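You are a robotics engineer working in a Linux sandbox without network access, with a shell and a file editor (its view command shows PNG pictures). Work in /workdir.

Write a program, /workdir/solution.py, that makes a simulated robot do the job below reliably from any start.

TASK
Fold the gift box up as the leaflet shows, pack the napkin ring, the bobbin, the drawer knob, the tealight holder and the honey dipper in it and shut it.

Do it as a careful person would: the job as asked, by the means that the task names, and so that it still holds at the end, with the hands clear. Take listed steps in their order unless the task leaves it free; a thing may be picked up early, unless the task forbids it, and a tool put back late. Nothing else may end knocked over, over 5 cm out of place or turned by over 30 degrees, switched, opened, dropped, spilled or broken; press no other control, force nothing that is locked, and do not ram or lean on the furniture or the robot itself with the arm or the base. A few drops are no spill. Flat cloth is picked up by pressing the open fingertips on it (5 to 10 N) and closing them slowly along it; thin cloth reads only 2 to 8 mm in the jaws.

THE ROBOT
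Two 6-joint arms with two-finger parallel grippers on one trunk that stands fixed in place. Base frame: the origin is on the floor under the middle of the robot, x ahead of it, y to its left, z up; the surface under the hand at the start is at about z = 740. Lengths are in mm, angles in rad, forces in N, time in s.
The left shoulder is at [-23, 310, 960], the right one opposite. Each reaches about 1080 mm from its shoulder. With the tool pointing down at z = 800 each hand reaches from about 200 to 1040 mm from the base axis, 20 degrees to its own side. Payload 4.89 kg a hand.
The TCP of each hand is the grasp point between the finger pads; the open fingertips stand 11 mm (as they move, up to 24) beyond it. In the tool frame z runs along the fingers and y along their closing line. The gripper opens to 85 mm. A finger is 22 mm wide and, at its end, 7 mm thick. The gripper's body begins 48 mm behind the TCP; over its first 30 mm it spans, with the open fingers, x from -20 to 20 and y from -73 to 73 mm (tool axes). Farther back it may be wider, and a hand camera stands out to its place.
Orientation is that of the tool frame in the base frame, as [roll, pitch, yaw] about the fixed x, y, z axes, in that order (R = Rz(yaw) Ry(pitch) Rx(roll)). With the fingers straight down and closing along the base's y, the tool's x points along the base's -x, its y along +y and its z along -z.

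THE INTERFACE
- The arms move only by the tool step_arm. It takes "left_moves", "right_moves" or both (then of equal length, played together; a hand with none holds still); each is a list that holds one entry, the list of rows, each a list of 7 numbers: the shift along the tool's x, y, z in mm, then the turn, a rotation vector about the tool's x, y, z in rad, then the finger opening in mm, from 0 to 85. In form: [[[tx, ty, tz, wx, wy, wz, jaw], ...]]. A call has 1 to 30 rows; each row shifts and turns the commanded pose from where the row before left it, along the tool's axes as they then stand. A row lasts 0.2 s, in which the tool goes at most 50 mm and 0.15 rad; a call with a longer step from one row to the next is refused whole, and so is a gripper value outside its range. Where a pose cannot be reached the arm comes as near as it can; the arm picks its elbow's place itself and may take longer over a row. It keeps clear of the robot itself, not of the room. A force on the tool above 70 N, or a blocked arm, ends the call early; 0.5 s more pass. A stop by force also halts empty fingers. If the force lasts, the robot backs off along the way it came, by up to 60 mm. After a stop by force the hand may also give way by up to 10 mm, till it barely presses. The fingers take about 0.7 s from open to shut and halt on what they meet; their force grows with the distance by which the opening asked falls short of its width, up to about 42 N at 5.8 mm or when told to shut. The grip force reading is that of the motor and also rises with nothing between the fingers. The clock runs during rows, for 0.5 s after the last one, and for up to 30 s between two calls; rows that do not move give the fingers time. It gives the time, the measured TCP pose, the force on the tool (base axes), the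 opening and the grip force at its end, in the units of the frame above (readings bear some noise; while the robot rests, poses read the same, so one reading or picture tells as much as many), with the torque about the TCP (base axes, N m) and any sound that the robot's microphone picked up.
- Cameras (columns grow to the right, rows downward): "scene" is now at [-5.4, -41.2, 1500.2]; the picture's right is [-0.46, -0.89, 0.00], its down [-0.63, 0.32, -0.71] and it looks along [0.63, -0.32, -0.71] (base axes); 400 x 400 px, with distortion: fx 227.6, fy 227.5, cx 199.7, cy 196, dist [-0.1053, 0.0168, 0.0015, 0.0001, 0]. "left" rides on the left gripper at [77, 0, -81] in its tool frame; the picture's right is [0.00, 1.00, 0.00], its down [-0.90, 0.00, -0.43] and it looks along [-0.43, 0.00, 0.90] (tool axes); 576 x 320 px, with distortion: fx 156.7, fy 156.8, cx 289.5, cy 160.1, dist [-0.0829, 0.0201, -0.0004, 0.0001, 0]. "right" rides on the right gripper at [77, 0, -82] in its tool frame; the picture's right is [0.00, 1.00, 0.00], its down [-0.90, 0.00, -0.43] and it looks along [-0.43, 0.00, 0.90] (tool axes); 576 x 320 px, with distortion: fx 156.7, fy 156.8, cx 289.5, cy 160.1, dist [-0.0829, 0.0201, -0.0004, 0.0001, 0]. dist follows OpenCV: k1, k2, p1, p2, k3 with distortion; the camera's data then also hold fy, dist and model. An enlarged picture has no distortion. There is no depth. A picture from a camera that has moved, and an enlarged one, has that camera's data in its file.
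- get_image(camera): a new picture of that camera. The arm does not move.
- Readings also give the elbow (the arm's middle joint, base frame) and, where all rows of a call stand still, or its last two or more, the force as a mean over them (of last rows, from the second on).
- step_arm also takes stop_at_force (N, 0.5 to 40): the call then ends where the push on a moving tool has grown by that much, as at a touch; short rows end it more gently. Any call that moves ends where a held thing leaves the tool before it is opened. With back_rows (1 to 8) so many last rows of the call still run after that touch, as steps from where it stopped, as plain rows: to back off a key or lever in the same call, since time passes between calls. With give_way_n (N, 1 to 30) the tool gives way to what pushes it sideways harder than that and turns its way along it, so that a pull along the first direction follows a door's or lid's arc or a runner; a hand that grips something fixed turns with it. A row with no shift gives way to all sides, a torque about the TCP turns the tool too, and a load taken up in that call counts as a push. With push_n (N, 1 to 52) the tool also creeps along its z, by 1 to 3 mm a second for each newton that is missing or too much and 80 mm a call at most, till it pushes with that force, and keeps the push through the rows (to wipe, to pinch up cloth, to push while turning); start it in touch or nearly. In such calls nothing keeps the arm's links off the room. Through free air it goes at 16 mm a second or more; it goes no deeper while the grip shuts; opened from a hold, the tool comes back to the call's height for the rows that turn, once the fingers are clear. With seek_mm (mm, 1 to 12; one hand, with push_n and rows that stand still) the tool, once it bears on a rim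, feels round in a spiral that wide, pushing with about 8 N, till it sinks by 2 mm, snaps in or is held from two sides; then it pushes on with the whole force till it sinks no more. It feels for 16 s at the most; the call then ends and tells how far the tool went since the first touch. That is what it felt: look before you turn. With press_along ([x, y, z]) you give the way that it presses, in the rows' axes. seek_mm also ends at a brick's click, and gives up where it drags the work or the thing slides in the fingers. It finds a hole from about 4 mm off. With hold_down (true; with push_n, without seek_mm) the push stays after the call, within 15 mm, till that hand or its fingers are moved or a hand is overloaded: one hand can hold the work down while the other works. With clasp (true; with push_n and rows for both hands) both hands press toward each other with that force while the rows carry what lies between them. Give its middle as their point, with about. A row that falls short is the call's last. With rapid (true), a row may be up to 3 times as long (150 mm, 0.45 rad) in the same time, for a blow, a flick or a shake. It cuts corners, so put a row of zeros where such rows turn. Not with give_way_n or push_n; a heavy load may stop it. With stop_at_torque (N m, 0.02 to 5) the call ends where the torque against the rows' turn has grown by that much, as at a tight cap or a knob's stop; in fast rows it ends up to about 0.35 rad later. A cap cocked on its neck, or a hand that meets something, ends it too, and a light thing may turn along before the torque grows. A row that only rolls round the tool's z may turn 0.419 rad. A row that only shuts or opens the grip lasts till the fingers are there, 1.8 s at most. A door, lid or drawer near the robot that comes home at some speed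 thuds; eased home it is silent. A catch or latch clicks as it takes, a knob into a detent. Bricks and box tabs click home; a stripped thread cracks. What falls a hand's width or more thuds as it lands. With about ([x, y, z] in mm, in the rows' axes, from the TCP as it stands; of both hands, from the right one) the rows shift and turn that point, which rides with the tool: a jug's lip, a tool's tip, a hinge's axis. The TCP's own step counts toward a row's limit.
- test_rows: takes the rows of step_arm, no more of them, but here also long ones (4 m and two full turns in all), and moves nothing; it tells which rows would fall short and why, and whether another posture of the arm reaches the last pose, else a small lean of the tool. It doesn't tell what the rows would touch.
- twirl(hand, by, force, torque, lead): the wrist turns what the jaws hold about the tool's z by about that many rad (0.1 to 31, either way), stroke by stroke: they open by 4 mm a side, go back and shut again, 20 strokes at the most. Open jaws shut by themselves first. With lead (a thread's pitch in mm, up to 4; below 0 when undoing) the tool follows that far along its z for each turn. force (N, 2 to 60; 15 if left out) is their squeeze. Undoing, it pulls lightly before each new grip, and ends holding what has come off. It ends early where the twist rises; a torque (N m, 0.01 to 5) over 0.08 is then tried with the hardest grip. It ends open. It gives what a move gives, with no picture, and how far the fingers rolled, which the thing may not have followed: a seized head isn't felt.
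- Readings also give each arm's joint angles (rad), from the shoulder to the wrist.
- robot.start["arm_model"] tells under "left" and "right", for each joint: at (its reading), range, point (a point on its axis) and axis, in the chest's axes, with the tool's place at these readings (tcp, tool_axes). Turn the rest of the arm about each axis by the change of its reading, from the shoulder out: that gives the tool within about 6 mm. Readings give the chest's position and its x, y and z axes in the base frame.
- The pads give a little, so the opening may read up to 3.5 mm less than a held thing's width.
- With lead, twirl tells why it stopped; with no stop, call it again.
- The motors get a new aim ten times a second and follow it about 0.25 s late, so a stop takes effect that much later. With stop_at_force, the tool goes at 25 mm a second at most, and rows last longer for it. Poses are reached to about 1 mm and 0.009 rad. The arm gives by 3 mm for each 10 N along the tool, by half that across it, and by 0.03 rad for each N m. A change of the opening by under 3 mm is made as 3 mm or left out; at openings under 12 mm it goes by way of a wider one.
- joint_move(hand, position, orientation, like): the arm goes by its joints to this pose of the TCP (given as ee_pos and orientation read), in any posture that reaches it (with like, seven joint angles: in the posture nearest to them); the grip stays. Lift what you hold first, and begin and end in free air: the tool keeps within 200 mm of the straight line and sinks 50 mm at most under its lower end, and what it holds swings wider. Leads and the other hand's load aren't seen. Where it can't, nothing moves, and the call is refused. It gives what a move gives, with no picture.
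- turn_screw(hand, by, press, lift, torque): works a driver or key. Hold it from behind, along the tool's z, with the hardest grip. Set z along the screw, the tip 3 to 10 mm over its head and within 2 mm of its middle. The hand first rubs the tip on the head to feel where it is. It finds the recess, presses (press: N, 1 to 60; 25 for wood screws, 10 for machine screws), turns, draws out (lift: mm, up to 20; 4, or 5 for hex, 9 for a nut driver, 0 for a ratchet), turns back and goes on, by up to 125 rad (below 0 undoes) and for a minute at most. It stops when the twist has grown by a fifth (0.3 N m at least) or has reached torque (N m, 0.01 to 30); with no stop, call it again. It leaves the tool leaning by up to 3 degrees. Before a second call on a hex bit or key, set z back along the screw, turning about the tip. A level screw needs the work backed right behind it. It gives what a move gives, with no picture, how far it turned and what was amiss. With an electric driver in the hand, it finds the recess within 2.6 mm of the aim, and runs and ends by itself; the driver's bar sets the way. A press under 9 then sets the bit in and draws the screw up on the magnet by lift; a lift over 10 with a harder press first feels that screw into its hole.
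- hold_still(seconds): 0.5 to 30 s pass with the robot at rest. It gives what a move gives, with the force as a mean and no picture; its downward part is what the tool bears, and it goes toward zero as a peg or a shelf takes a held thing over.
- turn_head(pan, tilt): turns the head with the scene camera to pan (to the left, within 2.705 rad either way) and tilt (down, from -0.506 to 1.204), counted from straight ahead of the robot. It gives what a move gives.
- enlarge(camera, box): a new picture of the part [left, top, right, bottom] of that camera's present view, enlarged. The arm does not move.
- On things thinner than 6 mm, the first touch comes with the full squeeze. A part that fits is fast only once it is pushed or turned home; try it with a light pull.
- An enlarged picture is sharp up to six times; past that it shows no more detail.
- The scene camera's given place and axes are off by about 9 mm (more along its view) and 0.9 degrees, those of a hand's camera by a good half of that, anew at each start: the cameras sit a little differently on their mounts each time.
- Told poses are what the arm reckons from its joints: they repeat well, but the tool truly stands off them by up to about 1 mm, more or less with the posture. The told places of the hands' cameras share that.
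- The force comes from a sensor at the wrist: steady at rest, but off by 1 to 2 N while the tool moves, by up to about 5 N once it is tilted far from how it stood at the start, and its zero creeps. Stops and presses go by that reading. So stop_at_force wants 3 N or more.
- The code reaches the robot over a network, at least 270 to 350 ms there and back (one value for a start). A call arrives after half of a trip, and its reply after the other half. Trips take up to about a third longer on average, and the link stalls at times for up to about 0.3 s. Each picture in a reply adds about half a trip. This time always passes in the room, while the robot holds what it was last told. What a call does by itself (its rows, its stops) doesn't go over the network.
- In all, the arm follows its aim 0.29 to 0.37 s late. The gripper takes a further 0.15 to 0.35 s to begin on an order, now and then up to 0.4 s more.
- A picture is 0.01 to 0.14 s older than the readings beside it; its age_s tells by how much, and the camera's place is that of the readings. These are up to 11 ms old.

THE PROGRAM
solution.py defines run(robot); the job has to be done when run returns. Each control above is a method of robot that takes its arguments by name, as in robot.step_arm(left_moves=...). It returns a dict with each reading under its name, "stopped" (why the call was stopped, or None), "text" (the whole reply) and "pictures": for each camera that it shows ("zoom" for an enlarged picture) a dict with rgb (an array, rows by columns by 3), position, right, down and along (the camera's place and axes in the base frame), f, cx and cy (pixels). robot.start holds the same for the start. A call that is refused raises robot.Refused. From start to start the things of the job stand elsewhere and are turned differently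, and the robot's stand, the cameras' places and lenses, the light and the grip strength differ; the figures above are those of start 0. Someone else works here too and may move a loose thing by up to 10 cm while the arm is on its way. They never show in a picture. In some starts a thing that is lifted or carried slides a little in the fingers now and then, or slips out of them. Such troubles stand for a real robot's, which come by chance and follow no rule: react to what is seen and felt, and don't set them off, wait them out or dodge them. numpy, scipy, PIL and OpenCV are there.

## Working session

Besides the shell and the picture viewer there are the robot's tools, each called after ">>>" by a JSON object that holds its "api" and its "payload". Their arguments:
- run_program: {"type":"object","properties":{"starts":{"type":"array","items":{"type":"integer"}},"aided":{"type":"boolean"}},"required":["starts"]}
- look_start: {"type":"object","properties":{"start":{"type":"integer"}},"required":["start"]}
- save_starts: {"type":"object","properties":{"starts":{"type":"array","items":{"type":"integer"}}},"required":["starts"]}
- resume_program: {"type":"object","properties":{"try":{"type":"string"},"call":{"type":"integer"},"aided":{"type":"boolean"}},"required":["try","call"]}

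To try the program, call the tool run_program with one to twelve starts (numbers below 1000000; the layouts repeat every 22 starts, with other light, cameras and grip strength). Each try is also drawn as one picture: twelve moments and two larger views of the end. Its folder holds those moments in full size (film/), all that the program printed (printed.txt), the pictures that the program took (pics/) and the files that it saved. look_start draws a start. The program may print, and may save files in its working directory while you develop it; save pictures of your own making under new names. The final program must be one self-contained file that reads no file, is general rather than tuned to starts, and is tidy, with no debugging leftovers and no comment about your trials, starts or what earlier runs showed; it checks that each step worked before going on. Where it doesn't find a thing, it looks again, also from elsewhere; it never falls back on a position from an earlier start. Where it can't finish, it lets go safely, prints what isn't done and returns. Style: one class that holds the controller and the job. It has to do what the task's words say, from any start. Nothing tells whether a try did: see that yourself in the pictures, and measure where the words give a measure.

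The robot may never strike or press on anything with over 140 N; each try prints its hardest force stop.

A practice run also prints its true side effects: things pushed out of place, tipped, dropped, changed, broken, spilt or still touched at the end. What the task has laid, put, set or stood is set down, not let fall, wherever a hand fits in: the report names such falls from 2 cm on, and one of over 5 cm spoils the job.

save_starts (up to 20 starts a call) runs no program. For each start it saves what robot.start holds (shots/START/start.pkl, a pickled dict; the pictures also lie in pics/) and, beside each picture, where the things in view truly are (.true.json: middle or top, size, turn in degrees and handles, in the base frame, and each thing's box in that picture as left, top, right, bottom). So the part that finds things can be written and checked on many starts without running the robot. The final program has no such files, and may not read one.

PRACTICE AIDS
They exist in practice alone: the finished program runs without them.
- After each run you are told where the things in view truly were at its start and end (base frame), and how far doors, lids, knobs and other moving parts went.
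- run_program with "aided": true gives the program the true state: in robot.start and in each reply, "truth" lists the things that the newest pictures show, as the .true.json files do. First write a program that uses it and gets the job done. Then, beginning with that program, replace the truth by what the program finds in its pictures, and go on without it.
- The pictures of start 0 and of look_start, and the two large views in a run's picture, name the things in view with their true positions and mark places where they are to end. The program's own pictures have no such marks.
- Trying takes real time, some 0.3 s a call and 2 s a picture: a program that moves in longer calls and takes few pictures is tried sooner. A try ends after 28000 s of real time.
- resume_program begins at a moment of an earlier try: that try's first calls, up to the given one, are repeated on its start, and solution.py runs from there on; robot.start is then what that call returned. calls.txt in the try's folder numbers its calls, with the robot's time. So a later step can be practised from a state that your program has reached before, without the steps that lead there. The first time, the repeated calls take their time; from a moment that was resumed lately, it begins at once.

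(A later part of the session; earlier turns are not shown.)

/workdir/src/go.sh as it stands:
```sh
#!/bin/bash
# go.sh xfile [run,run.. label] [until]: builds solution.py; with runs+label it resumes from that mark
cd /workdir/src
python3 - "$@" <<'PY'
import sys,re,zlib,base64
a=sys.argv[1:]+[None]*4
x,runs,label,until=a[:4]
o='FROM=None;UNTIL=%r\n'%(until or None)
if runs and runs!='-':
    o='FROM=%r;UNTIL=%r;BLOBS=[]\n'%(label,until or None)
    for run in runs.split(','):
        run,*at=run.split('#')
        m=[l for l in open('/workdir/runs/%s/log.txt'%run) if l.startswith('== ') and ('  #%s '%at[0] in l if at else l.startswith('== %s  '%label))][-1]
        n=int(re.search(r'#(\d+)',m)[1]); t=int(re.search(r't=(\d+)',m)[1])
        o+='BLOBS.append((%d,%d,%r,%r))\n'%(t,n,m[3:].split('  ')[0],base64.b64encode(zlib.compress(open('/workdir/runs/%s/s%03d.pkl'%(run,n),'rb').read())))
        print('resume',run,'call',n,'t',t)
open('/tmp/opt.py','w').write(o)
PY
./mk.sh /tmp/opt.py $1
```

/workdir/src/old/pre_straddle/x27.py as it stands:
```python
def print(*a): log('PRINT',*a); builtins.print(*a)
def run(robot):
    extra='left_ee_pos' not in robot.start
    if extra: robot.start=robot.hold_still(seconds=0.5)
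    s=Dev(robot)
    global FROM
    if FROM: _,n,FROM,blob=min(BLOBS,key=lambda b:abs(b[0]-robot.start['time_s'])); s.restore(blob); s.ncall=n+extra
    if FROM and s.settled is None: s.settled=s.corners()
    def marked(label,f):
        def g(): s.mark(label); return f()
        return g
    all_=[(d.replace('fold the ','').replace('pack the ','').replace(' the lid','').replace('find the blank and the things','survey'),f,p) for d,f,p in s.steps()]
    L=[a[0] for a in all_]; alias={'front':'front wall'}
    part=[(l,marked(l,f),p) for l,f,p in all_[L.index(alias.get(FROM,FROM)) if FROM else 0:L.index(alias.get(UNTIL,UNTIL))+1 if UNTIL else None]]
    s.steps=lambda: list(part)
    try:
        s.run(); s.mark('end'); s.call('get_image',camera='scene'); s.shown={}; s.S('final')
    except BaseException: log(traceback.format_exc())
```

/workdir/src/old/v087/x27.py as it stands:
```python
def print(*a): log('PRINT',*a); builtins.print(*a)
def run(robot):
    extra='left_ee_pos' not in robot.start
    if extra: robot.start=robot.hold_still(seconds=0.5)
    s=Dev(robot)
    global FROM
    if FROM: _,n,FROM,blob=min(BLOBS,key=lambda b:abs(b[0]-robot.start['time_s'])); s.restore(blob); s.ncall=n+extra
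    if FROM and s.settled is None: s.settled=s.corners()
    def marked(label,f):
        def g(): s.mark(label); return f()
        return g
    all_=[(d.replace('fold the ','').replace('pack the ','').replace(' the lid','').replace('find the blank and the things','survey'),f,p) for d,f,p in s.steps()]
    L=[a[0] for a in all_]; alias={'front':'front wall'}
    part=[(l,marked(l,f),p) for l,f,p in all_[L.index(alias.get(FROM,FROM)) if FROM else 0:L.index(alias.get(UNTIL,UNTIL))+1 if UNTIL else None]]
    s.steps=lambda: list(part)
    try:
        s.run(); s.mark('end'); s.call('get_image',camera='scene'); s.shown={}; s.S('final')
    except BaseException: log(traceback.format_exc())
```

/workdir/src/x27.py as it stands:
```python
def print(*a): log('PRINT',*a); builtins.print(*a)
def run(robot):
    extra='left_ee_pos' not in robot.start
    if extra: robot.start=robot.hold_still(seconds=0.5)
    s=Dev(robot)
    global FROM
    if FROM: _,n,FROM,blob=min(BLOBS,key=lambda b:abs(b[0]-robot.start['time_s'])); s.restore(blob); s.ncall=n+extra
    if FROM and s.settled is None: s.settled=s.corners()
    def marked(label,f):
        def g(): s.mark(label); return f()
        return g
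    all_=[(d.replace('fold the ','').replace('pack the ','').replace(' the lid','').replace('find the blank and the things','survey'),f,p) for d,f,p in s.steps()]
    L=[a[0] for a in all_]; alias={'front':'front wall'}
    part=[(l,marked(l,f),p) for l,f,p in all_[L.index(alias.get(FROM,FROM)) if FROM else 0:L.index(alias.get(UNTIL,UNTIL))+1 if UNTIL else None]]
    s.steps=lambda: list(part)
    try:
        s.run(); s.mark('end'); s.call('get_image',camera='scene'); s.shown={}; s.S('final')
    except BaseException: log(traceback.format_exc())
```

>>> {"api": "run_program", "payload": {"starts": [600008,600009,600010,600011,600012,600013,600014,600015,600016,600017], "aided": true}}

```text
start 600008: the program ran to its end; ended at 43 s after 22 calls; force stops 0; side effects: none; picture: runs/096_start600008/film.png
truly, at the start (base frame, mm): gift box middle [690.0, 434.0, 742.0], turned 58.0 degrees; napkin ring middle [879.0, 126.0, 751.0], turned 33.0 degrees; gift box inside top [688.0, 435.0, 743.0], turned 58.0 degrees; bobbin middle [808.0, 172.0, 752.0], turned -179.0 degrees; drawer knob middle [887.0, 256.0, 752.0], turned 56.0 degrees; tealight holder middle [985.0, 297.0, 751.0], turned -122.0 degrees; honey dipper middle [987.0, 150.0, 751.0], turned -140.0 degrees; gift box left lid wing middle [419.0, 470.0, 741.0], turned to 0.0 degrees (shut 90.0, open 0.0); gift box left back ear middle [520.0, 397.0, 742.0], turned to -0.0 degrees (shut 90.0, open 0.0); gift box lid middle [480.0, 563.0, 741.0], turned to 0.1 degrees (shut 90.0, open 0.0); gift box back wall middle [582.0, 500.0, 742.0], turned to -0.1 degrees (shut 90.0, open 0.0); gift box left side middle [626.0, 331.0, 742.0], turned to -0.0 degrees (shut 90.0, open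 0.0); gift box lid flap middle [381.0, 624.0, 741.0], turned to -0.0 degrees (shut 90.0, open 0.0); gift box right lid wing middle [535.0, 659.0, 741.0], turned to 0.0 degrees (shut 90.0, open 0.0); gift box right back ear middle [646.0, 602.0, 742.0], turned to -0.0 degrees (shut 90.0, open 0.0); gift box left front ear middle [735.0, 264.0, 742.0], turned to -0.0 degrees (shut 90.0, open 0.0)
truly, at the end (base frame, mm): gift box middle [690.0, 434.0, 742.0], turned 58.0 degrees; napkin ring middle [879.0, 126.0, 751.0], turned 33.0 degrees; gift box inside top [688.0, 435.0, 743.0], turned 58.0 degrees; bobbin middle [808.0, 172.0, 752.0], turned -179.0 degrees; drawer knob middle [887.0, 256.0, 752.0], turned 56.0 degrees; tealight holder middle [985.0, 297.0, 751.0], turned -122.0 degrees; honey dipper middle [987.0, 150.0, 751.0], turned -140.0 degrees; gift box left front ear middle [735.0, 264.0, 742.0], turned to -0.0 degrees (shut 90.0, open 0.0); gift box inner wall middle [843.0, 340.0, 742.0], turned to 0.0 degrees (shut 90.0, open 0.0); gift box wall top middle [820.0, 354.0, 742.0], turned to 0.0 degrees (shut 90.0, open 0.0); gift box front wall middle [797.0, 368.0, 742.0], turned to -0.0 degrees (shut 90.0, open 0.0); gift box left side middle [626.0, 331.0, 742.0], turned to -0.0 degrees (shut 90.0, open 0.0)
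truly, parts that move: gift box left lid wing turns from 90 (shut) to 0 (open) degrees: 0 at the start, 0 to 0 on the way, 0 at the end; gift box left back ear turns from 90 (shut) to 0 (open) degrees: -0 at the start, -0 to -0 on the way, -0 at the end; gift box lid turns from 90 (shut) to 0 (open) degrees: 0.1 at the start, 0.1 to 0.1 on the way, 0.1 at the end; gift box back wall turns from 90 (shut) to 0 (open) degrees: -0.1 at the start, -0.1 to -0.1 on the way, -0.1 at the end; gift box left side turns from 90 (shut) to 0 (open) degrees: -0 at the start, -0 to -0 on the way, -0 at the end; gift box lid flap turns from 90 (shut) to 0 (open) degrees: -0 at the start, -0 to -0 on the way, -0 at the end; gift box right lid wing turns from 90 (shut) to 0 (open) degrees: 0 at the start, 0 to 0 on the way, 0 at the end; gift box right back ear turns from 90 (shut) to 0 (open) degrees: -0 at the start, -0 to -0 on the way, -0 at the end

start 600009: the program ran to its end; ended at 42 s after 22 calls; force stops 0; side effects: none; picture: runs/096_start600009/film.png
truly, at the start (base frame, mm): gift box middle [753.0, 306.0, 741.0], turned 39.0 degrees; napkin ring middle [921.0, 231.0, 754.0], turned 7.0 degrees; gift box inside top [752.0, 308.0, 743.0], turned 39.0 degrees; bobbin middle [955.0, 328.0, 752.0], turned 171.0 degrees; drawer knob middle [951.0, 115.0, 752.0], turned -108.0 degrees; tealight holder middle [1038.0, 282.0, 751.0], turned 34.0 degrees; honey dipper middle [774.0, 54.0, 751.0], turned 35.0 degrees; gift box lid middle [599.0, 499.0, 741.0], turned to 0.0 degrees (shut 90.0, open 0.0); gift box left lid wing middle [510.0, 432.0, 741.0], turned to 0.0 degrees (shut 90.0, open 0.0); gift box back wall middle [674.0, 405.0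, 741.0], turned to -0.0 degrees (shut 90.0, open 0.0); gift box left back ear middle [580.0, 329.0, 741.0], turned to 0.0 degrees (shut 90.0, open 0.0); gift box lid flap middle [526.0, 589.0, 741.0], turned to 0.0 degrees (shut 90.0, open 0.0); gift box right lid wing middle [683.0, 571.0, 741.0], turned to 0.0 degrees (shut 90.0, open 0.0); gift box right back ear middle [768.0, 479.0, 741.0], turned to 0.0 degrees (shut 90.0, open 0.0); gift box left side middle [658.0, 231.0, 741.0], turned to 0.0 degrees (shut 90.0, open 0.0); gift box left front ear middle [738.0, 132.0, 741.0], turned to -0.0 degrees (shut 90.0, open 0.0)
truly, at the end (base frame, mm): gift box middle [753.0, 306.0, 741.0], turned 39.0 degrees; napkin ring middle [921.0, 231.0, 754.0], turned 7.0 degrees; gift box inside top [752.0, 308.0, 743.0], turned 39.0 degrees; bobbin middle [955.0, 328.0, 752.0], turned 171.0 degrees; drawer knob middle [951.0, 115.0, 752.0], turned -108.0 degrees; tealight holder middle [1038.0, 282.0, 751.0], turned 34.0 degrees; honey dipper middle [774.0, 54.0, 751.0], turned 35.0 degrees; gift box left front ear middle [738.0, 132.0, 741.0], turned to -0.0 degrees (shut 90.0, open 0.0); gift box inner wall middle [865.0, 166.0, 741.0], turned to 0.0 degrees (shut 90.0, open 0.0); gift box wall top middle [848.0, 187.0, 741.0], turned to 0.0 degrees (shut 90.0, open 0.0); gift box front wall middle [831.0, 208.0, 741.0], turned to -0.0 degrees (shut 90.0, open 0.0); gift box left side middle [658.0, 231.0, 741.0], turned to 0.0 degrees (shut 90.0, open 0.0); gift box right front ear middle [926.0, 282.0, 741.0], turned to -0.0 degrees (shut 90.0, open 0.0); gift box right side middle [847.0, 382.0, 741.0], turned to 0.0 degrees (shut 90.0, open 0.0)
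truly, parts that move: gift box lid turns from 90 (shut) to 0 (open) degrees: 0 at the start, 0 to 0 on the way, 0 at the end; gift box left lid wing turns from 90 (shut) to 0 (open) degrees: 0 at the start, 0 to 0 on the way, 0 at the end; gift box back wall turns from 90 (shut) to 0 (open) degrees: -0 at the start, -0 to -0 on the way, -0 at the end; gift box left back ear turns from 90 (shut) to 0 (open) degrees: 0 at the start, 0 to 0 on the way, 0 at the end; gift box lid flap turns from 90 (shut) to 0 (open) degrees: 0 at the start, 0 to 0 on the way, 0 at the end; gift box right lid wing turns from 90 (shut) to 0 (open) degrees: 0 at the start, 0 to 0 on the way, 0 at the end; gift box right back ear turns from 90 (shut) to 0 (open) degrees: 0 at the start, 0 to 0 on the way, 0 at the end; gift box left side turns from 90 (shut) to 0 (open) degrees: 0 at the start, 0 to 0 on the way, 0 at the end

start 600010: the program ran to its end; ended at 34 s after 22 calls; force stops 0; side effects: none; picture: runs/096_start600010/film.png
truly, at the start (base frame, mm): gift box middle [618.0, -179.0, 741.0], turned 22.0 degrees; napkin ring middle [669.0, -522.0, 751.0], turned -101.0 degrees; gift box inside top [617.0, -178.0, 743.0], turned 22.0 degrees; bobbin middle [820.0, -598.0, 752.0], turned 119.0 degrees; drawer knob middle [853.0, -504.0, 752.0], turned -8.0 degrees; tealight holder middle [693.0, -419.0, 751.0], turned -27.0 degrees; honey dipper middle [586.0, -500.0, 751.0], turned 117.0 degrees; gift box back wall middle [571.0, -63.0, 741.0], turned to -0.0 degrees (shut 90.0, open 0.0); gift box left back ear middle [459.0, -108.0, 741.0], turned to 0.0 degrees (shut 90.0, open 0.0); gift box lid middle [526.0, 49.0, 741.0], turned to 0.0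 degrees (shut 90.0, open 0.0); gift box right back ear middle [683.0, -18.0, 741.0], turned to 0.0 degrees (shut 90.0, open 0.0); gift box left lid wing middle [421.0, 11.0, 741.0], turned to 0.0 degrees (shut 90.0, open 0.0); gift box right lid wing middle [627.0, 94.0, 741.0], turned to 0.0 degrees (shut 90.0, open 0.0); gift box left side middle [506.0, -224.0, 741.0], turned to 0.0 degrees (shut 90.0, open 0.0); gift box right side middle [730.0, -134.0, 741.0], turned to 0.0 degrees (shut 90.0, open 0.0); gift box left front ear middle [553.0, -343.0, 741.0], turned to -0.0 degrees (shut 90.0, open 0.0)
truly, at the end (base frame, mm): gift box middle [618.0, -179.0, 741.0], turned 22.0 degrees; napkin ring middle [669.0, -522.0, 751.0], turned -101.0 degrees; gift box inside top [617.0, -178.0, 743.0], turned 22.0 degrees; bobbin middle [820.0, -598.0, 752.0], turned 119.0 degrees; drawer knob middle [853.0, -504.0, 752.0], turned -8.0 degrees; tealight holder middle [693.0, -419.0, 751.0], turned -27.0 degrees; honey dipper middle [586.0, -500.0, 751.0], turned 117.0 degrees; gift box inner wall middle [685.0, -346.0, 741.0], turned to 0.0 degrees (shut 90.0, open 0.0); gift box wall top middle [675.0, -321.0, 741.0], turned to -0.0 degrees (shut 90.0, open 0.0); gift box front wall middle [665.0, -296.0, 741.0], turned to -0.0 degrees (shut 90.0, open 0.0); gift box left front ear middle [553.0, -343.0, 741.0], turned to -0.0 degrees (shut 90.0, open 0.0); gift box right front ear middle [777.0, -252.0, 741.0], turned to -0.0 degrees (shut 90.0, open 0.0); gift box left side middle [506.0, -224.0, 741.0], turned to 0.0 degrees (shut 90.0, open 0.0); vane middle [545.0, 483.0, 768.0], turned -90.0 degrees; gift box right side middle [730.0, -134.0, 741.0], turned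 to 0.0 degrees (shut 90.0, open 0.0); vane middle [601.0, 483.0, 768.0], turned -90.0 degrees
truly, parts that move: gift box back wall turns from 90 (shut) to 0 (open) degrees: -0 at the start, -0 to -0 on the way, -0 at the end; gift box left back ear turns from 90 (shut) to 0 (open) degrees: 0 at the start, 0 to 0 on the way, 0 at the end; gift box lid turns from 90 (shut) to 0 (open) degrees: 0 at the start, 0 to 0 on the way, 0 at the end; gift box right back ear turns from 90 (shut) to 0 (open) degrees: 0 at the start, 0 to 0 on the way, 0 at the end; gift box left lid wing turns from 90 (shut) to 0 (open) degrees: 0 at the start, 0 to 0 on the way, 0 at the end; gift box right lid wing turns from 90 (shut) to 0 (open) degrees: 0 at the start, 0 to 0 on the way, 0 at the end; gift box left side turns from 90 (shut) to 0 (open) degrees: 0 at the start, 0 to 0 on the way, 0 at the end; gift box right side turns from 90 (shut) to 0 (open) degrees: 0 at the start, 0 to 0 on the way, 0 at the end

start 600011: the program ran to its end; ended at 43 s after 22 calls; force stops 0; side effects: none; picture: runs/096_start600011/film.png
truly, at the start (base frame, mm): gift box middle [699.0, 420.0, 742.0], turned 23.0 degrees; napkin ring middle [845.0, 39.0, 751.0], turned -7.0 degrees; gift box inside top [698.0, 421.0, 743.0], turned 23.0 degrees; bobbin middle [939.0, 270.0, 752.0], turned 171.0 degrees; drawer knob middle [973.0, 146.0, 752.0], turned -112.0 degrees; tealight holder middle [1026.0, 200.0, 751.0], turned -174.0 degrees; honey dipper middle [882.0, 130.0, 751.0], turned -31.0 degrees; gift box left back ear middle [539.0, 489.0, 742.0], turned to -0.0 degrees (shut 90.0, open 0.0); gift box left side middle [587.0, 373.0, 742.0], turned to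 -0.0 degrees (shut 90.0, open 0.0); gift box left lid wing middle [500.0, 608.0, 741.0], turned to 0.0 degrees (shut 90.0, open 0.0); gift box back wall middle [650.0, 536.0, 742.0], turned to -0.1 degrees (shut 90.0, open 0.0); gift box left front ear middle [636.0, 256.0, 742.0], turned to -0.0 degrees (shut 90.0, open 0.0); gift box lid middle [604.0, 647.0, 741.0], turned to 0.1 degrees (shut 90.0, open 0.0); gift box front wall middle [747.0, 304.0, 742.0], turned to -0.0 degrees (shut 90.0, open 0.0); gift box right back ear middle [762.0, 582.0, 742.0], turned to -0.0 degrees (shut 90.0, open 0.0); gift box wall top middle [757.0, 278.0, 742.0], turned to 0.0 degrees (shut 90.0, open 0.0)
truly, at the end (base frame, mm): gift box middle [699.0, 420.0, 742.0], turned 23.0 degrees; napkin ring middle [845.0, 39.0, 751.0], turned -7.0 degrees; gift box inside top [698.0, 421.0, 743.0], turned 23.0 degrees; bobbin middle [939.0, 270.0, 752.0], turned 171.0 degrees; drawer knob middle [973.0, 146.0, 752.0], turned -112.0 degrees; tealight holder middle [1026.0, 200.0, 751.0], turned -174.0 degrees; honey dipper middle [882.0, 130.0, 751.0], turned -31.0 degrees; gift box inner wall middle [768.0, 254.0, 742.0], turned to 0.0 degrees (shut 90.0, open 0.0); gift box wall top middle [757.0, 278.0, 742.0], turned to 0.0 degrees (shut 90.0, open 0.0); gift box front wall middle [747.0, 304.0, 742.0], turned to -0.0 degrees (shut 90.0, open 0.0); gift box left front ear middle [636.0, 256.0, 742.0], turned to -0.0 degrees (shut 90.0, open 0.0); gift box right front ear middle [859.0, 349.0, 742.0], turned to -0.0 degrees (shut 90.0, open 0.0)
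truly, parts that move: gift box left back ear turns from 90 (shut) to 0 (open) degrees: -0 at the start, -0 to -0 on the way, -0 at the end; gift box left side turns from 90 (shut) to 0 (open) degrees: -0 at the start, -0 to -0 on the way, -0 at the end; gift box left lid wing turns from 90 (shut) to 0 (open) degrees: 0 at the start, 0 to 0 on the way, 0 at the end; gift box back wall turns from 90 (shut) to 0 (open) degrees: -0.1 at the start, -0.1 to -0.1 on the way, -0.1 at the end; gift box left front ear turns from 90 (shut) to 0 (open) degrees: -0 at the start, -0 to -0 on the way, -0 at the end; gift box lid turns from 90 (shut) to 0 (open) degrees: 0.1 at the start, 0.1 to 0.1 on the way, 0.1 at the end; gift box front wall turns from 90 (shut) to 0 (open) degrees: -0 at the start, -0 to -0 on the way, -0 at the end; gift box right back ear turns from 90 (shut) to 0 (open) degrees: -0 at the start, -0 to -0 on the way, -0 at the end

start 600012: the program ran to its end; ended at 41 s after 22 calls; force stops 0; side effects: none; picture: runs/096_start600012/film.png
truly, at the start (base frame, mm): gift box middle [801.0, 324.0, 741.0], turned 26.0 degrees; napkin ring middle [886.0, 77.0, 751.0], turned -81.0 degrees; gift box inside top [801.0, 325.0, 743.0], turned 26.0 degrees; bobbin middle [988.0, 106.0, 752.0], turned -123.0 degrees; tealight holder middle [948.0, 5.0, 751.0], turned -142.0 degrees; honey dipper middle [1083.0, 193.0, 751.0], turned -175.0 degrees; gift box left back ear middle [638.0, 384.0, 741.0], turned to 0.0 degrees (shut 90.0, open 0.0); gift box left lid wing middle [593.0, 500.0, 741.0], turned to 0.0 degrees (shut 90.0, open 0.0); gift box left side middle [693.0, 271.0, 741.0], turned to 0.0 degrees (shut 90.0,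 open 0.0); gift box lid middle [694.0, 545.0, 741.0], turned to 0.0 degrees (shut 90.0, open 0.0); gift box back wall middle [747.0, 437.0, 741.0], turned to -0.0 degrees (shut 90.0, open 0.0); gift box lid flap middle [643.0, 650.0, 741.0], turned to 0.0 degrees (shut 90.0, open 0.0); gift box left front ear middle [749.0, 157.0, 741.0], turned to -0.0 degrees (shut 90.0, open 0.0)
truly, at the end (base frame, mm): gift box middle [801.0, 324.0, 741.0], turned 26.0 degrees; napkin ring middle [886.0, 77.0, 751.0], turned -81.0 degrees; gift box inside top [801.0, 325.0, 743.0], turned 26.0 degrees; bobbin middle [988.0, 106.0, 752.0], turned -123.0 degrees; drawer knob middle [998.0, 261.0, 754.0], turned 143.0 degrees; tealight holder middle [948.0, 5.0, 751.0], turned -142.0 degrees; honey dipper middle [1083.0, 193.0, 751.0], turned -175.0 degrees; gift box left front ear middle [749.0, 157.0, 741.0], turned to -0.0 degrees (shut 90.0, open 0.0); gift box inner wall middle [880.0, 162.0, 741.0], turned to 0.0 degrees (shut 90.0, open 0.0); gift box wall top middle [868.0, 186.0, 741.0], turned to -0.0 degrees (shut 90.0, open 0.0); gift box front wall middle [856.0, 211.0, 741.0], turned to -0.0 degrees (shut 90.0, open 0.0); gift box left side middle [693.0, 271.0, 741.0], turned to 0.0 degrees (shut 90.0, open 0.0); gift box right front ear middle [966.0, 262.0, 741.0], turned to -0.0 degrees (shut 90.0, open 0.0); gift box right side middle [910.0, 377.0, 741.0], turned to -0.0 degrees (shut 90.0, open 0.0); gift box left back ear middle [638.0, 384.0, 741.0], turned to 0.0 degrees (shut 90.0, open 0.0)
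truly, parts that move: gift box left back ear turns from 90 (shut) to 0 (open) degrees: 0 at the start, 0 to 0 on the way, 0 at the end; gift box left lid wing turns from 90 (shut) to 0 (open) degrees: 0 at the start, 0 to 0 on the way, 0 at the end; gift box left side turns from 90 (shut) to 0 (open) degrees: 0 at the start, 0 to 0 on the way, 0 at the end; gift box lid turns from 90 (shut) to 0 (open) degrees: 0 at the start, 0 to 0 on the way, 0 at the end; gift box back wall turns from 90 (shut) to 0 (open) degrees: -0 at the start, -0 to -0 on the way, -0 at the end; gift box lid flap turns from 90 (shut) to 0 (open) degrees: 0 at the start, 0 to 0 on the way, 0 at the end; gift box left front ear turns from 90 (shut) to 0 (open) degrees: -0 at the start, -0 to -0 on the way, -0 at the end; gift box right back ear turns from 90 (shut) to 0 (open) degrees: 0 at the start, 0 to 0 on the way, 0 at the end

start 600013: the program ran to its end; ended at 40 s after 22 calls; force stops 0; side effects: none; picture: runs/096_start600013/film.png
truly, at the start (base frame, mm): gift box middle [740.0, 289.0, 741.0], turned 36.0 degrees; napkin ring middle [1092.0, 231.0, 751.0], turned -107.0 degrees; gift box inside top [739.0, 291.0, 743.0], turned 36.0 degrees; bobbin middle [831.0, 19.0, 752.0], turned -10.0 degrees; drawer knob middle [944.0, 337.0, 752.0], turned 116.0 degrees; tealight holder middle [1019.0, 141.0, 751.0], turned -37.0 degrees; honey dipper middle [892.0, 152.0, 753.0], turned 145.0 degrees; gift box left lid wing middle [504.0, 427.0, 741.0], turned to 0.0 degrees (shut 90.0, open 0.0); gift box lid middle [596.0, 489.0, 741.0], turned to 0.0 degrees (shut 90.0, open 0.0); gift box left back ear middle [569.0, 321.0, 741.0], turned to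 0.0 degrees (shut 90.0, open 0.0); gift box back wall middle [666.0, 392.0, 741.0], turned to -0.0 degrees (shut 90.0, open 0.0); gift box lid flap middle [528.0, 583.0, 741.0], turned to 0.0 degrees (shut 90.0, open 0.0); gift box right lid wing middle [684.0, 557.0, 741.0], turned to 0.0 degrees (shut 90.0, open 0.0); gift box right back ear middle [764.0, 461.0, 741.0], turned to 0.0 degrees (shut 90.0, open 0.0); gift box left side middle [642.0, 219.0, 741.0], turned to 0.0 degrees (shut 90.0, open 0.0); gift box left front ear middle [716.0, 116.0, 741.0], turned to -0.0 degrees (shut 90.0, open 0.0)
truly, at the end (base frame, mm): gift box middle [740.0, 289.0, 741.0], turned 36.0 degrees; napkin ring middle [1092.0, 231.0, 751.0], turned -107.0 degrees; gift box inside top [739.0, 291.0, 743.0], turned 36.0 degrees; bobbin middle [831.0, 19.0, 752.0], turned -10.0 degrees; drawer knob middle [944.0, 337.0, 752.0], turned 116.0 degrees; tealight holder middle [1019.0, 141.0, 751.0], turned -37.0 degrees; honey dipper middle [892.0, 152.0, 753.0], turned 145.0 degrees; gift box inner wall middle [845.0, 143.0, 741.0], turned to 0.0 degrees (shut 90.0, open 0.0); gift box left front ear middle [716.0, 116.0, 741.0], turned to -0.0 degrees (shut 90.0, open 0.0); gift box wall top middle [829.0, 165.0, 741.0], turned to 0.0 degrees (shut 90.0, open 0.0); gift box front wall middle [813.0, 187.0, 741.0], turned to -0.0 degrees (shut 90.0, open 0.0); gift box right front ear middle [912.0, 256.0, 741.0], turned to 0.0 degrees (shut 90.0, open 0.0); gift box left side middle [642.0, 219.0, 741.0], turned to 0.0 degrees (shut 90.0, open 0.0); gift box right side middle [837.0, 360.0, 741.0], turned to 0.0 degrees (shut 90.0, open 0.0)
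truly, parts that move: gift box left lid wing turns from 90 (shut) to 0 (open) degrees: 0 at the start, 0 to 0 on the way, 0 at the end; gift box lid turns from 90 (shut) to 0 (open) degrees: 0 at the start, 0 to 0 on the way, 0 at the end; gift box left back ear turns from 90 (shut) to 0 (open) degrees: 0 at the start, 0 to 0 on the way, 0 at the end; gift box back wall turns from 90 (shut) to 0 (open) degrees: -0 at the start, -0 to -0 on the way, -0 at the end; gift box lid flap turns from 90 (shut) to 0 (open) degrees: 0 at the start, 0 to 0 on the way, 0 at the end; gift box right lid wing turns from 90 (shut) to 0 (open) degrees: 0 at the start, 0 to 0 on the way, 0 at the end; gift box right back ear turns from 90 (shut) to 0 (open) degrees: 0 at the start, 0 to 0 on the way, 0 at the end; gift box left side turns from 90 (shut) to 0 (open) degrees: 0 at the start, 0 to 0 on the way, 0 at the end

start 600014: the program ran to its end; ended at 41 s after 22 calls; force stops 0; side effects: none; picture: runs/096_start600014/film.png
truly, at the start (base frame, mm): gift box middle [687.0, 411.0, 741.0], turned 38.0 degrees; napkin ring middle [1005.0, 265.0, 751.0], turned -43.0 degrees; gift box inside top [686.0, 412.0, 743.0], turned 38.0 degrees; bobbin middle [922.0, 261.0, 752.0], turned -74.0 degrees; drawer knob middle [920.0, 74.0, 752.0], turned -161.0 degrees; tealight holder middle [815.0, 15.0, 751.0], turned -86.0 degrees; honey dipper middle [1084.0, 185.0, 751.0], turned 48.0 degrees; gift box left back ear middle [515.0, 437.0, 741.0], turned to 0.0 degrees (shut 90.0, open 0.0); gift box back wall middle [610.0, 510.0, 741.0], turned to -0.0 degrees (shut 90.0, open 0.0); gift box left lid wing middle [447.0, 541.0, 741.0], turned to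 0.0 degrees (shut 90.0, open 0.0); gift box left side middle [591.0, 337.0, 741.0], turned to 0.0 degrees (shut 90.0, open 0.0); gift box lid middle [537.0, 606.0, 741.0], turned to 0.0 degrees (shut 90.0, open 0.0); gift box right back ear middle [706.0, 583.0, 741.0], turned to 0.0 degrees (shut 90.0, open 0.0); gift box right lid wing middle [623.0, 676.0, 741.0], turned to 0.0 degrees (shut 90.0, open 0.0); gift box lid flap middle [466.0, 698.0, 741.0], turned to 0.0 degrees (shut 90.0, open 0.0); gift box right side middle [783.0, 484.0, 741.0], turned to 0.0 degrees (shut 90.0, open 0.0)
truly, at the end (base frame, mm): gift box middle [687.0, 411.0, 741.0], turned 38.0 degrees; napkin ring middle [1005.0, 265.0, 751.0], turned -43.0 degrees; gift box inside top [686.0, 412.0, 743.0], turned 38.0 degrees; bobbin middle [922.0, 261.0, 752.0], turned -74.0 degrees; drawer knob middle [920.0, 74.0, 752.0], turned -161.0 degrees; tealight holder middle [815.0, 15.0, 751.0], turned -86.0 degrees; honey dipper middle [1084.0, 185.0, 751.0], turned 48.0 degrees; gift box inner wall middle [797.0, 268.0, 741.0], turned to 0.0 degrees (shut 90.0, open 0.0); gift box left front ear middle [669.0, 236.0, 741.0], turned to -0.0 degrees (shut 90.0, open 0.0); gift box wall top middle [780.0, 289.0, 741.0], turned to 0.0 degrees (shut 90.0, open 0.0); gift box front wall middle [764.0, 311.0, 741.0], turned to -0.0 degrees (shut 90.0, open 0.0); gift box right front ear middle [860.0, 383.0, 741.0], turned to -0.0 degrees (shut 90.0, open 0.0)
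truly, parts that move: gift box left back ear turns from 90 (shut) to 0 (open) degrees: 0 at the start, 0 to 0 on the way, 0 at the end; gift box back wall turns from 90 (shut) to 0 (open) degrees: -0 at the start, -0 to -0 on the way, -0 at the end; gift box left lid wing turns from 90 (shut) to 0 (open) degrees: 0 at the start, 0 to 0 on the way, 0 at the end; gift box left side turns from 90 (shut) to 0 (open) degrees: 0 at the start, 0 to 0 on the way, 0 at the end; gift box lid turns from 90 (shut) to 0 (open) degrees: 0 at the start, 0 to 0 on the way, 0 at the end; gift box right back ear turns from 90 (shut) to 0 (open) degrees: 0 at the start, 0 to 0 on the way, 0 at the end; gift box right lid wing turns from 90 (shut) to 0 (open) degrees: 0 at the start, 0 to 0 on the way, 0 at the end; gift box lid flap turns from 90 (shut) to 0 (open) degrees: 0 at the start, 0 to 0 on the way, 0 at the end

start 600015: the program ran to its end; ended at 32 s after 22 calls; force stops 0; side effects: none; picture: runs/096_start600015/film.png
truly, at the start (base frame, mm): gift box middle [656.0, -215.0, 742.0], turned -4.0 degrees; napkin ring middle [686.0, -600.0, 751.0], turned -24.0 degrees; gift box inside top [656.0, -213.0, 743.0], turned -4.0 degrees; bobbin middle [755.0, -498.0, 752.0], turned 56.0 degrees; drawer knob middle [551.0, -522.0, 752.0], turned -133.0 degrees; tealight holder middle [901.0, -409.0, 751.0], turned -116.0 degrees; honey dipper middle [863.0, -489.0, 751.0], turned 11.0 degrees; gift box left lid wing middle [561.0, 41.0, 741.0], turned to 0.0 degrees (shut 90.0, open 0.0); gift box left back ear middle [543.0, -82.0, 742.0], turned to -0.0 degrees (shut 90.0, open 0.0); gift box lid middle [671.0, 31.0, 741.0], turned to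 0.1 degrees (shut 90.0, open 0.0); gift box back wall middle [664.0, -89.0, 742.0], turned to -0.1 degrees (shut 90.0, open 0.0); gift box left side middle [535.0, -207.0, 742.0], turned to -0.0 degrees (shut 90.0, open 0.0); gift box lid flap middle [679.0, 147.0, 741.0], turned to -0.0 degrees (shut 90.0, open 0.0); gift box inner wall middle [644.0, -394.0, 742.0], turned to 0.0 degrees (shut 90.0, open 0.0); gift box right lid wing middle [782.0, 27.0, 741.0], turned to 0.0 degrees (shut 90.0, open 0.0); gift box left front ear middle [527.0, -334.0, 742.0], turned to -0.0 degrees (shut 90.0, open 0.0)
truly, at the end (base frame, mm): gift box middle [656.0, -215.0, 742.0], turned -4.0 degrees; napkin ring middle [686.0, -600.0, 751.0], turned -24.0 degrees; gift box inside top [656.0, -213.0, 743.0], turned -4.0 degrees; bobbin middle [755.0, -498.0, 752.0], turned 56.0 degrees; drawer knob middle [551.0, -522.0, 752.0], turned -133.0 degrees; tealight holder middle [901.0, -409.0, 751.0], turned -116.0 degrees; honey dipper middle [863.0, -489.0, 751.0], turned 11.0 degrees; gift box inner wall middle [644.0, -394.0, 742.0], turned to 0.0 degrees (shut 90.0, open 0.0); gift box wall top middle [646.0, -367.0, 742.0], turned to 0.0 degrees (shut 90.0, open 0.0); gift box front wall middle [648.0, -340.0, 742.0], turned to -0.0 degrees (shut 90.0, open 0.0); gift box right front ear middle [768.0, -350.0, 742.0], turned to -0.0 degrees (shut 90.0, open 0.0); gift box left front ear middle [527.0, -334.0, 742.0], turned to -0.0 degrees (shut 90.0, open 0.0); gift box right side middle [776.0, -222.0, 742.0], turned to -0.0 degrees (shut 90.0, open 0.0); gift box left side middle [535.0, -207.0, 742.0], turned to -0.0 degrees (shut 90.0, open 0.0); vane middle [545.0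, 483.0, 768.0], turned -90.0 degrees; vane middle [601.0, 483.0, 768.0], turned -90.0 degrees
truly, parts that move: gift box left lid wing turns from 90 (shut) to 0 (open) degrees: 0 at the start, 0 to 0 on the way, 0 at the end; gift box left back ear turns from 90 (shut) to 0 (open) degrees: -0 at the start, -0 to -0 on the way, -0 at the end; gift box lid turns from 90 (shut) to 0 (open) degrees: 0.1 at the start, 0.1 to 0.1 on the way, 0.1 at the end; gift box back wall turns from 90 (shut) to 0 (open) degrees: -0.1 at the start, -0.1 to -0.1 on the way, -0.1 at the end; gift box left side turns from 90 (shut) to 0 (open) degrees: -0 at the start, -0 to -0 on the way, -0 at the end; gift box lid flap turns from 90 (shut) to 0 (open) degrees: -0 at the start, -0 to -0 on the way, -0 at the end; gift box inner wall turns from 90 (shut) to 0 (open) degrees: 0 at the start, 0 to 0 on the way, 0 at the end; gift box right lid wing turns from 90 (shut) to 0 (open) degrees: 0 at the start, 0 to 0 on the way, 0 at the end

start 600016: the program ran to its end; ended at 42 s after 22 calls; force stops 0; side effects: none; picture: runs/096_start600016/film.png
truly, at the start (base frame, mm): gift box middle [576.0, 468.0, 742.0], turned 68.0 degrees; napkin ring middle [876.0, 293.0, 751.0], turned 143.0 degrees; gift box inside top [575.0, 468.0, 743.0], turned 68.0 degrees; bobbin middle [999.0, 379.0, 752.0], turned 4.0 degrees; drawer knob middle [972.0, 251.0, 752.0], turned -117.0 degrees; tealight holder middle [923.0, 178.0, 751.0], turned -179.0 degrees; honey dipper middle [822.0, 80.0, 751.0], turned 81.0 degrees; gift box back wall middle [460.0, 515.0, 742.0], turned to -0.1 degrees (shut 90.0, open 0.0); gift box left back ear middle [415.0, 404.0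, 742.0], turned to -0.0 degrees (shut 90.0, open 0.0); gift box lid middle [348.0, 561.0, 741.0], turned to 0.1 degrees (shut 90.0, open 0.0); gift box left lid wing middle [303.0, 459.0, 741.0], turned to 0.0 degrees (shut 90.0, open 0.0); gift box left side middle [531.0, 356.0, 742.0], turned to -0.0 degrees (shut 90.0, open 0.0); gift box right back ear middle [506.0, 627.0, 742.0], turned to -0.0 degrees (shut 90.0, open 0.0); gift box right lid wing middle [387.0, 665.0, 741.0], turned to 0.0 degrees (shut 90.0, open 0.0); gift box right side middle [622.0, 579.0, 742.0], turned to -0.0 degrees (shut 90.0, open 0.0); gift box lid flap middle [241.0, 605.0, 741.0], turned to -0.0 degrees (shut 90.0, open 0.0)
truly, at the end (base frame, mm): gift box middle [576.0, 468.0, 742.0], turned 68.0 degrees; napkin ring middle [876.0, 293.0, 751.0], turned 143.0 degrees; gift box inside top [575.0, 468.0, 743.0], turned 68.0 degrees; bobbin middle [999.0, 379.0, 752.0], turned 4.0 degrees; drawer knob middle [972.0, 251.0, 752.0], turned -117.0 degrees; tealight holder middle [923.0, 178.0, 751.0], turned -179.0 degrees; honey dipper middle [822.0, 80.0, 751.0], turned 81.0 degrees; gift box left front ear middle [649.0, 308.0, 742.0], turned to -0.0 degrees (shut 90.0, open 0.0); gift box inner wall middle [743.0, 400.0, 742.0], turned to 0.0 degrees (shut 90.0, open 0.0); gift box wall top middle [718.0, 410.0, 742.0], turned to 0.0 degrees (shut 90.0, open 0.0)
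truly, parts that move: gift box back wall turns from 90 (shut) to 0 (open) degrees: -0.1 at the start, -0.1 to -0.1 on the way, -0.1 at the end; gift box left back ear turns from 90 (shut) to 0 (open) degrees: -0 at the start, -0 to -0 on the way, -0 at the end; gift box lid turns from 90 (shut) to 0 (open) degrees: 0.1 at the start, 0.1 to 0.1 on the way, 0.1 at the end; gift box left lid wing turns from 90 (shut) to 0 (open) degrees: 0 at the start, 0 to 0 on the way, 0 at the end; gift box left side turns from 90 (shut) to 0 (open) degrees: -0 at the start, -0 to -0 on the way, -0 at the end; gift box right back ear turns from 90 (shut) to 0 (open) degrees: -0 at the start, -0 to -0 on the way, -0 at the end; gift box right lid wing turns from 90 (shut) to 0 (open) degrees: 0 at the start, 0 to 0 on the way, 0 at the end; gift box right side turns from 90 (shut) to 0 (open) degrees: -0 at the start, -0 to -0 on the way, -0 at the end

start 600017: the program ran to its end; ended at 42 s after 22 calls; force stops 0; side effects: none; picture: runs/096_start600017/film.png
truly, at the start (base frame, mm): gift box middle [638.0, 350.0, 741.0], turned 70.0 degrees; napkin ring middle [820.0, 63.0, 751.0], turned -53.0 degrees; gift box inside top [636.0, 350.0, 743.0], turned 70.0 degrees; bobbin middle [1044.0, 350.0, 752.0], turned -20.0 degrees; tealight holder middle [900.0, 130.0, 751.0], turned -2.0 degrees; honey dipper middle [934.0, 364.0, 751.0], turned -155.0 degrees; gift box right back ear middle [562.0, 506.0, 741.0], turned to 0.0 degrees (shut 90.0, open 0.0); gift box right lid wing middle [442.0, 539.0, 741.0], turned to 0.0 degrees (shut 90.0, open 0.0); gift box back wall middle [520.0, 393.0, 741.0], turned to -0.0 degrees (shut 90.0, open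 0.0); gift box lid middle [407.0, 434.0, 741.0], turned to 0.0 degrees (shut 90.0, open 0.0); gift box right side middle [679.0, 463.0, 741.0], turned to 0.0 degrees (shut 90.0, open 0.0); gift box lid flap middle [298.0, 474.0, 741.0], turned to 0.0 degrees (shut 90.0, open 0.0); gift box left lid wing middle [366.0, 331.0, 741.0], turned to 0.0 degrees (shut 90.0, open 0.0); gift box left back ear middle [479.0, 279.0, 741.0], turned to 0.0 degrees (shut 90.0, open 0.0); gift box left side middle [597.0, 236.0, 741.0], turned to 0.0 degrees (shut 90.0, open 0.0); gift box left front ear middle [716.0, 193.0, 741.0], turned to -0.0 degrees (shut 90.0, open 0.0)
truly, at the end (base frame, mm): gift box middle [638.0, 350.0, 741.0], turned 70.0 degrees; napkin ring middle [820.0, 63.0, 751.0], turned -53.0 degrees; gift box inside top [636.0, 350.0, 743.0], turned 70.0 degrees; bobbin middle [1044.0, 350.0, 752.0], turned -20.0 degrees; drawer knob middle [915.0, 237.0, 752.0], turned -138.0 degrees; tealight holder middle [900.0, 130.0, 751.0], turned -2.0 degrees; honey dipper middle [934.0, 364.0, 751.0], turned -155.0 degrees; gift box left front ear middle [716.0, 193.0, 741.0], turned to -0.0 degrees (shut 90.0, open 0.0); gift box inner wall middle [807.0, 288.0, 741.0], turned to 0.0 degrees (shut 90.0, open 0.0); gift box wall top middle [782.0, 297.0, 741.0], turned to -0.0 degrees (shut 90.0, open 0.0); gift box front wall middle [756.0, 307.0, 741.0], turned to -0.0 degrees (shut 90.0, open 0.0); gift box left side middle [597.0, 236.0, 741.0], turned to 0.0 degrees (shut 90.0, open 0.0)
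truly, parts that move: gift box right back ear turns from 90 (shut) to 0 (open) degrees: 0 at the start, 0 to 0 on the way, 0 at the end; gift box right lid wing turns from 90 (shut) to 0 (open) degrees: 0 at the start, 0 to 0 on the way, 0 at the end; gift box back wall turns from 90 (shut) to 0 (open) degrees: -0 at the start, -0 to -0 on the way, -0 at the end; gift box lid turns from 90 (shut) to 0 (open) degrees: 0 at the start, 0 to 0 on the way, 0 at the end; gift box right side turns from 90 (shut) to 0 (open) degrees: 0 at the start, 0 to 0 on the way, 0 at the end; gift box lid flap turns from 90 (shut) to 0 (open) degrees: 0 at the start, 0 to 0 on the way, 0 at the end; gift box left lid wing turns from 90 (shut) to 0 (open) degrees: 0 at the start, 0 to 0 on the way, 0 at the end; gift box left back ear turns from 90 (shut) to 0 (open) degrees: 0 at the start, 0 to 0 on the way, 0 at the end
```

```bash
cd /workdir/runs; tail -25 096_start600008/log.txt | cut -c1-200
```

```text
   found ('honey ', array([-1.3, -1.4])) ('tealig', array([-0.4, -0.8])) ('napkin', array([ 0.5, -1. ])) ('bobbin', array([ 0.6, -1.4])) ('drawer', array([2.2, 0.2]))
Traceback (most recent call last):
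  File "solution.py", line 2059, in run
    s.run(); s.mark('end'); s.call('get_image',camera='scene'); s.shown={}; s.S('final')
    ~~~~~^^
  File "solution.py", line 1930, in run
    while steps and self.achieve(*steps[0][1:]):
                    ~~~~~~~~~~~~^^^^^^^^^^^^^^^
  File "solution.py", line 1913, in achieve
    if step():
       ~~~~^^
  File "solution.py", line 2052, in g
    def g(): s.mark(label); return f()
                                   ~^^
  File "solution.py", line 1850, in find_all
    self.survey()
    ~~~~~~~~~~~^^
  File "solution.py", line 1120, in survey
    return self.find_things(THINGS, views)
           ~~~~~~~~~~~~~~~~^^^^^^^^^^^^^^^
  File "solution.py", line 2039, in find_things
    t=s.truth.get(names[0],{}); log('PRINT sought',names[0],s.thing(names[0])[0] if names[0] in s.things else None,'true',(t.get('centre',0)-s.origin)@s.axes,'tilt',t.get('tilt'))
                  ~~~~~^^^
KeyError: 0
```

```bash
cd /workdir/src; sed -i "s/            t=s.truth.get(names\[0\],{}); log(/            names=list(names); t=s.truth.get(names[0],{'centre':np.zeros(3)})\n            if len(names)==1: log(/" x29.py; ./go.sh "x29.py x27.py"; sed -n 24,31p x29.py; rm -rf /workdir/runs/096_*/v*.pkl
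```

```text
        return super().travel(goals)
    def find_things(s,names,views=()):
        try: super().find_things(names,views)
        finally:
            names=list(names); t=s.truth.get(names[0],{'centre':np.zeros(3)})
            if len(names)==1: log('PRINT sought',names[0],s.thing(names[0])[0] if names[0] in s.things else None,'true',(t.get('centre',0)-s.origin)@s.axes,'tilt',t.get('tilt'))
    def draw_from_wall(s,name):
        log('PRINT DRAW',name); super().draw_from_wall(name)
```

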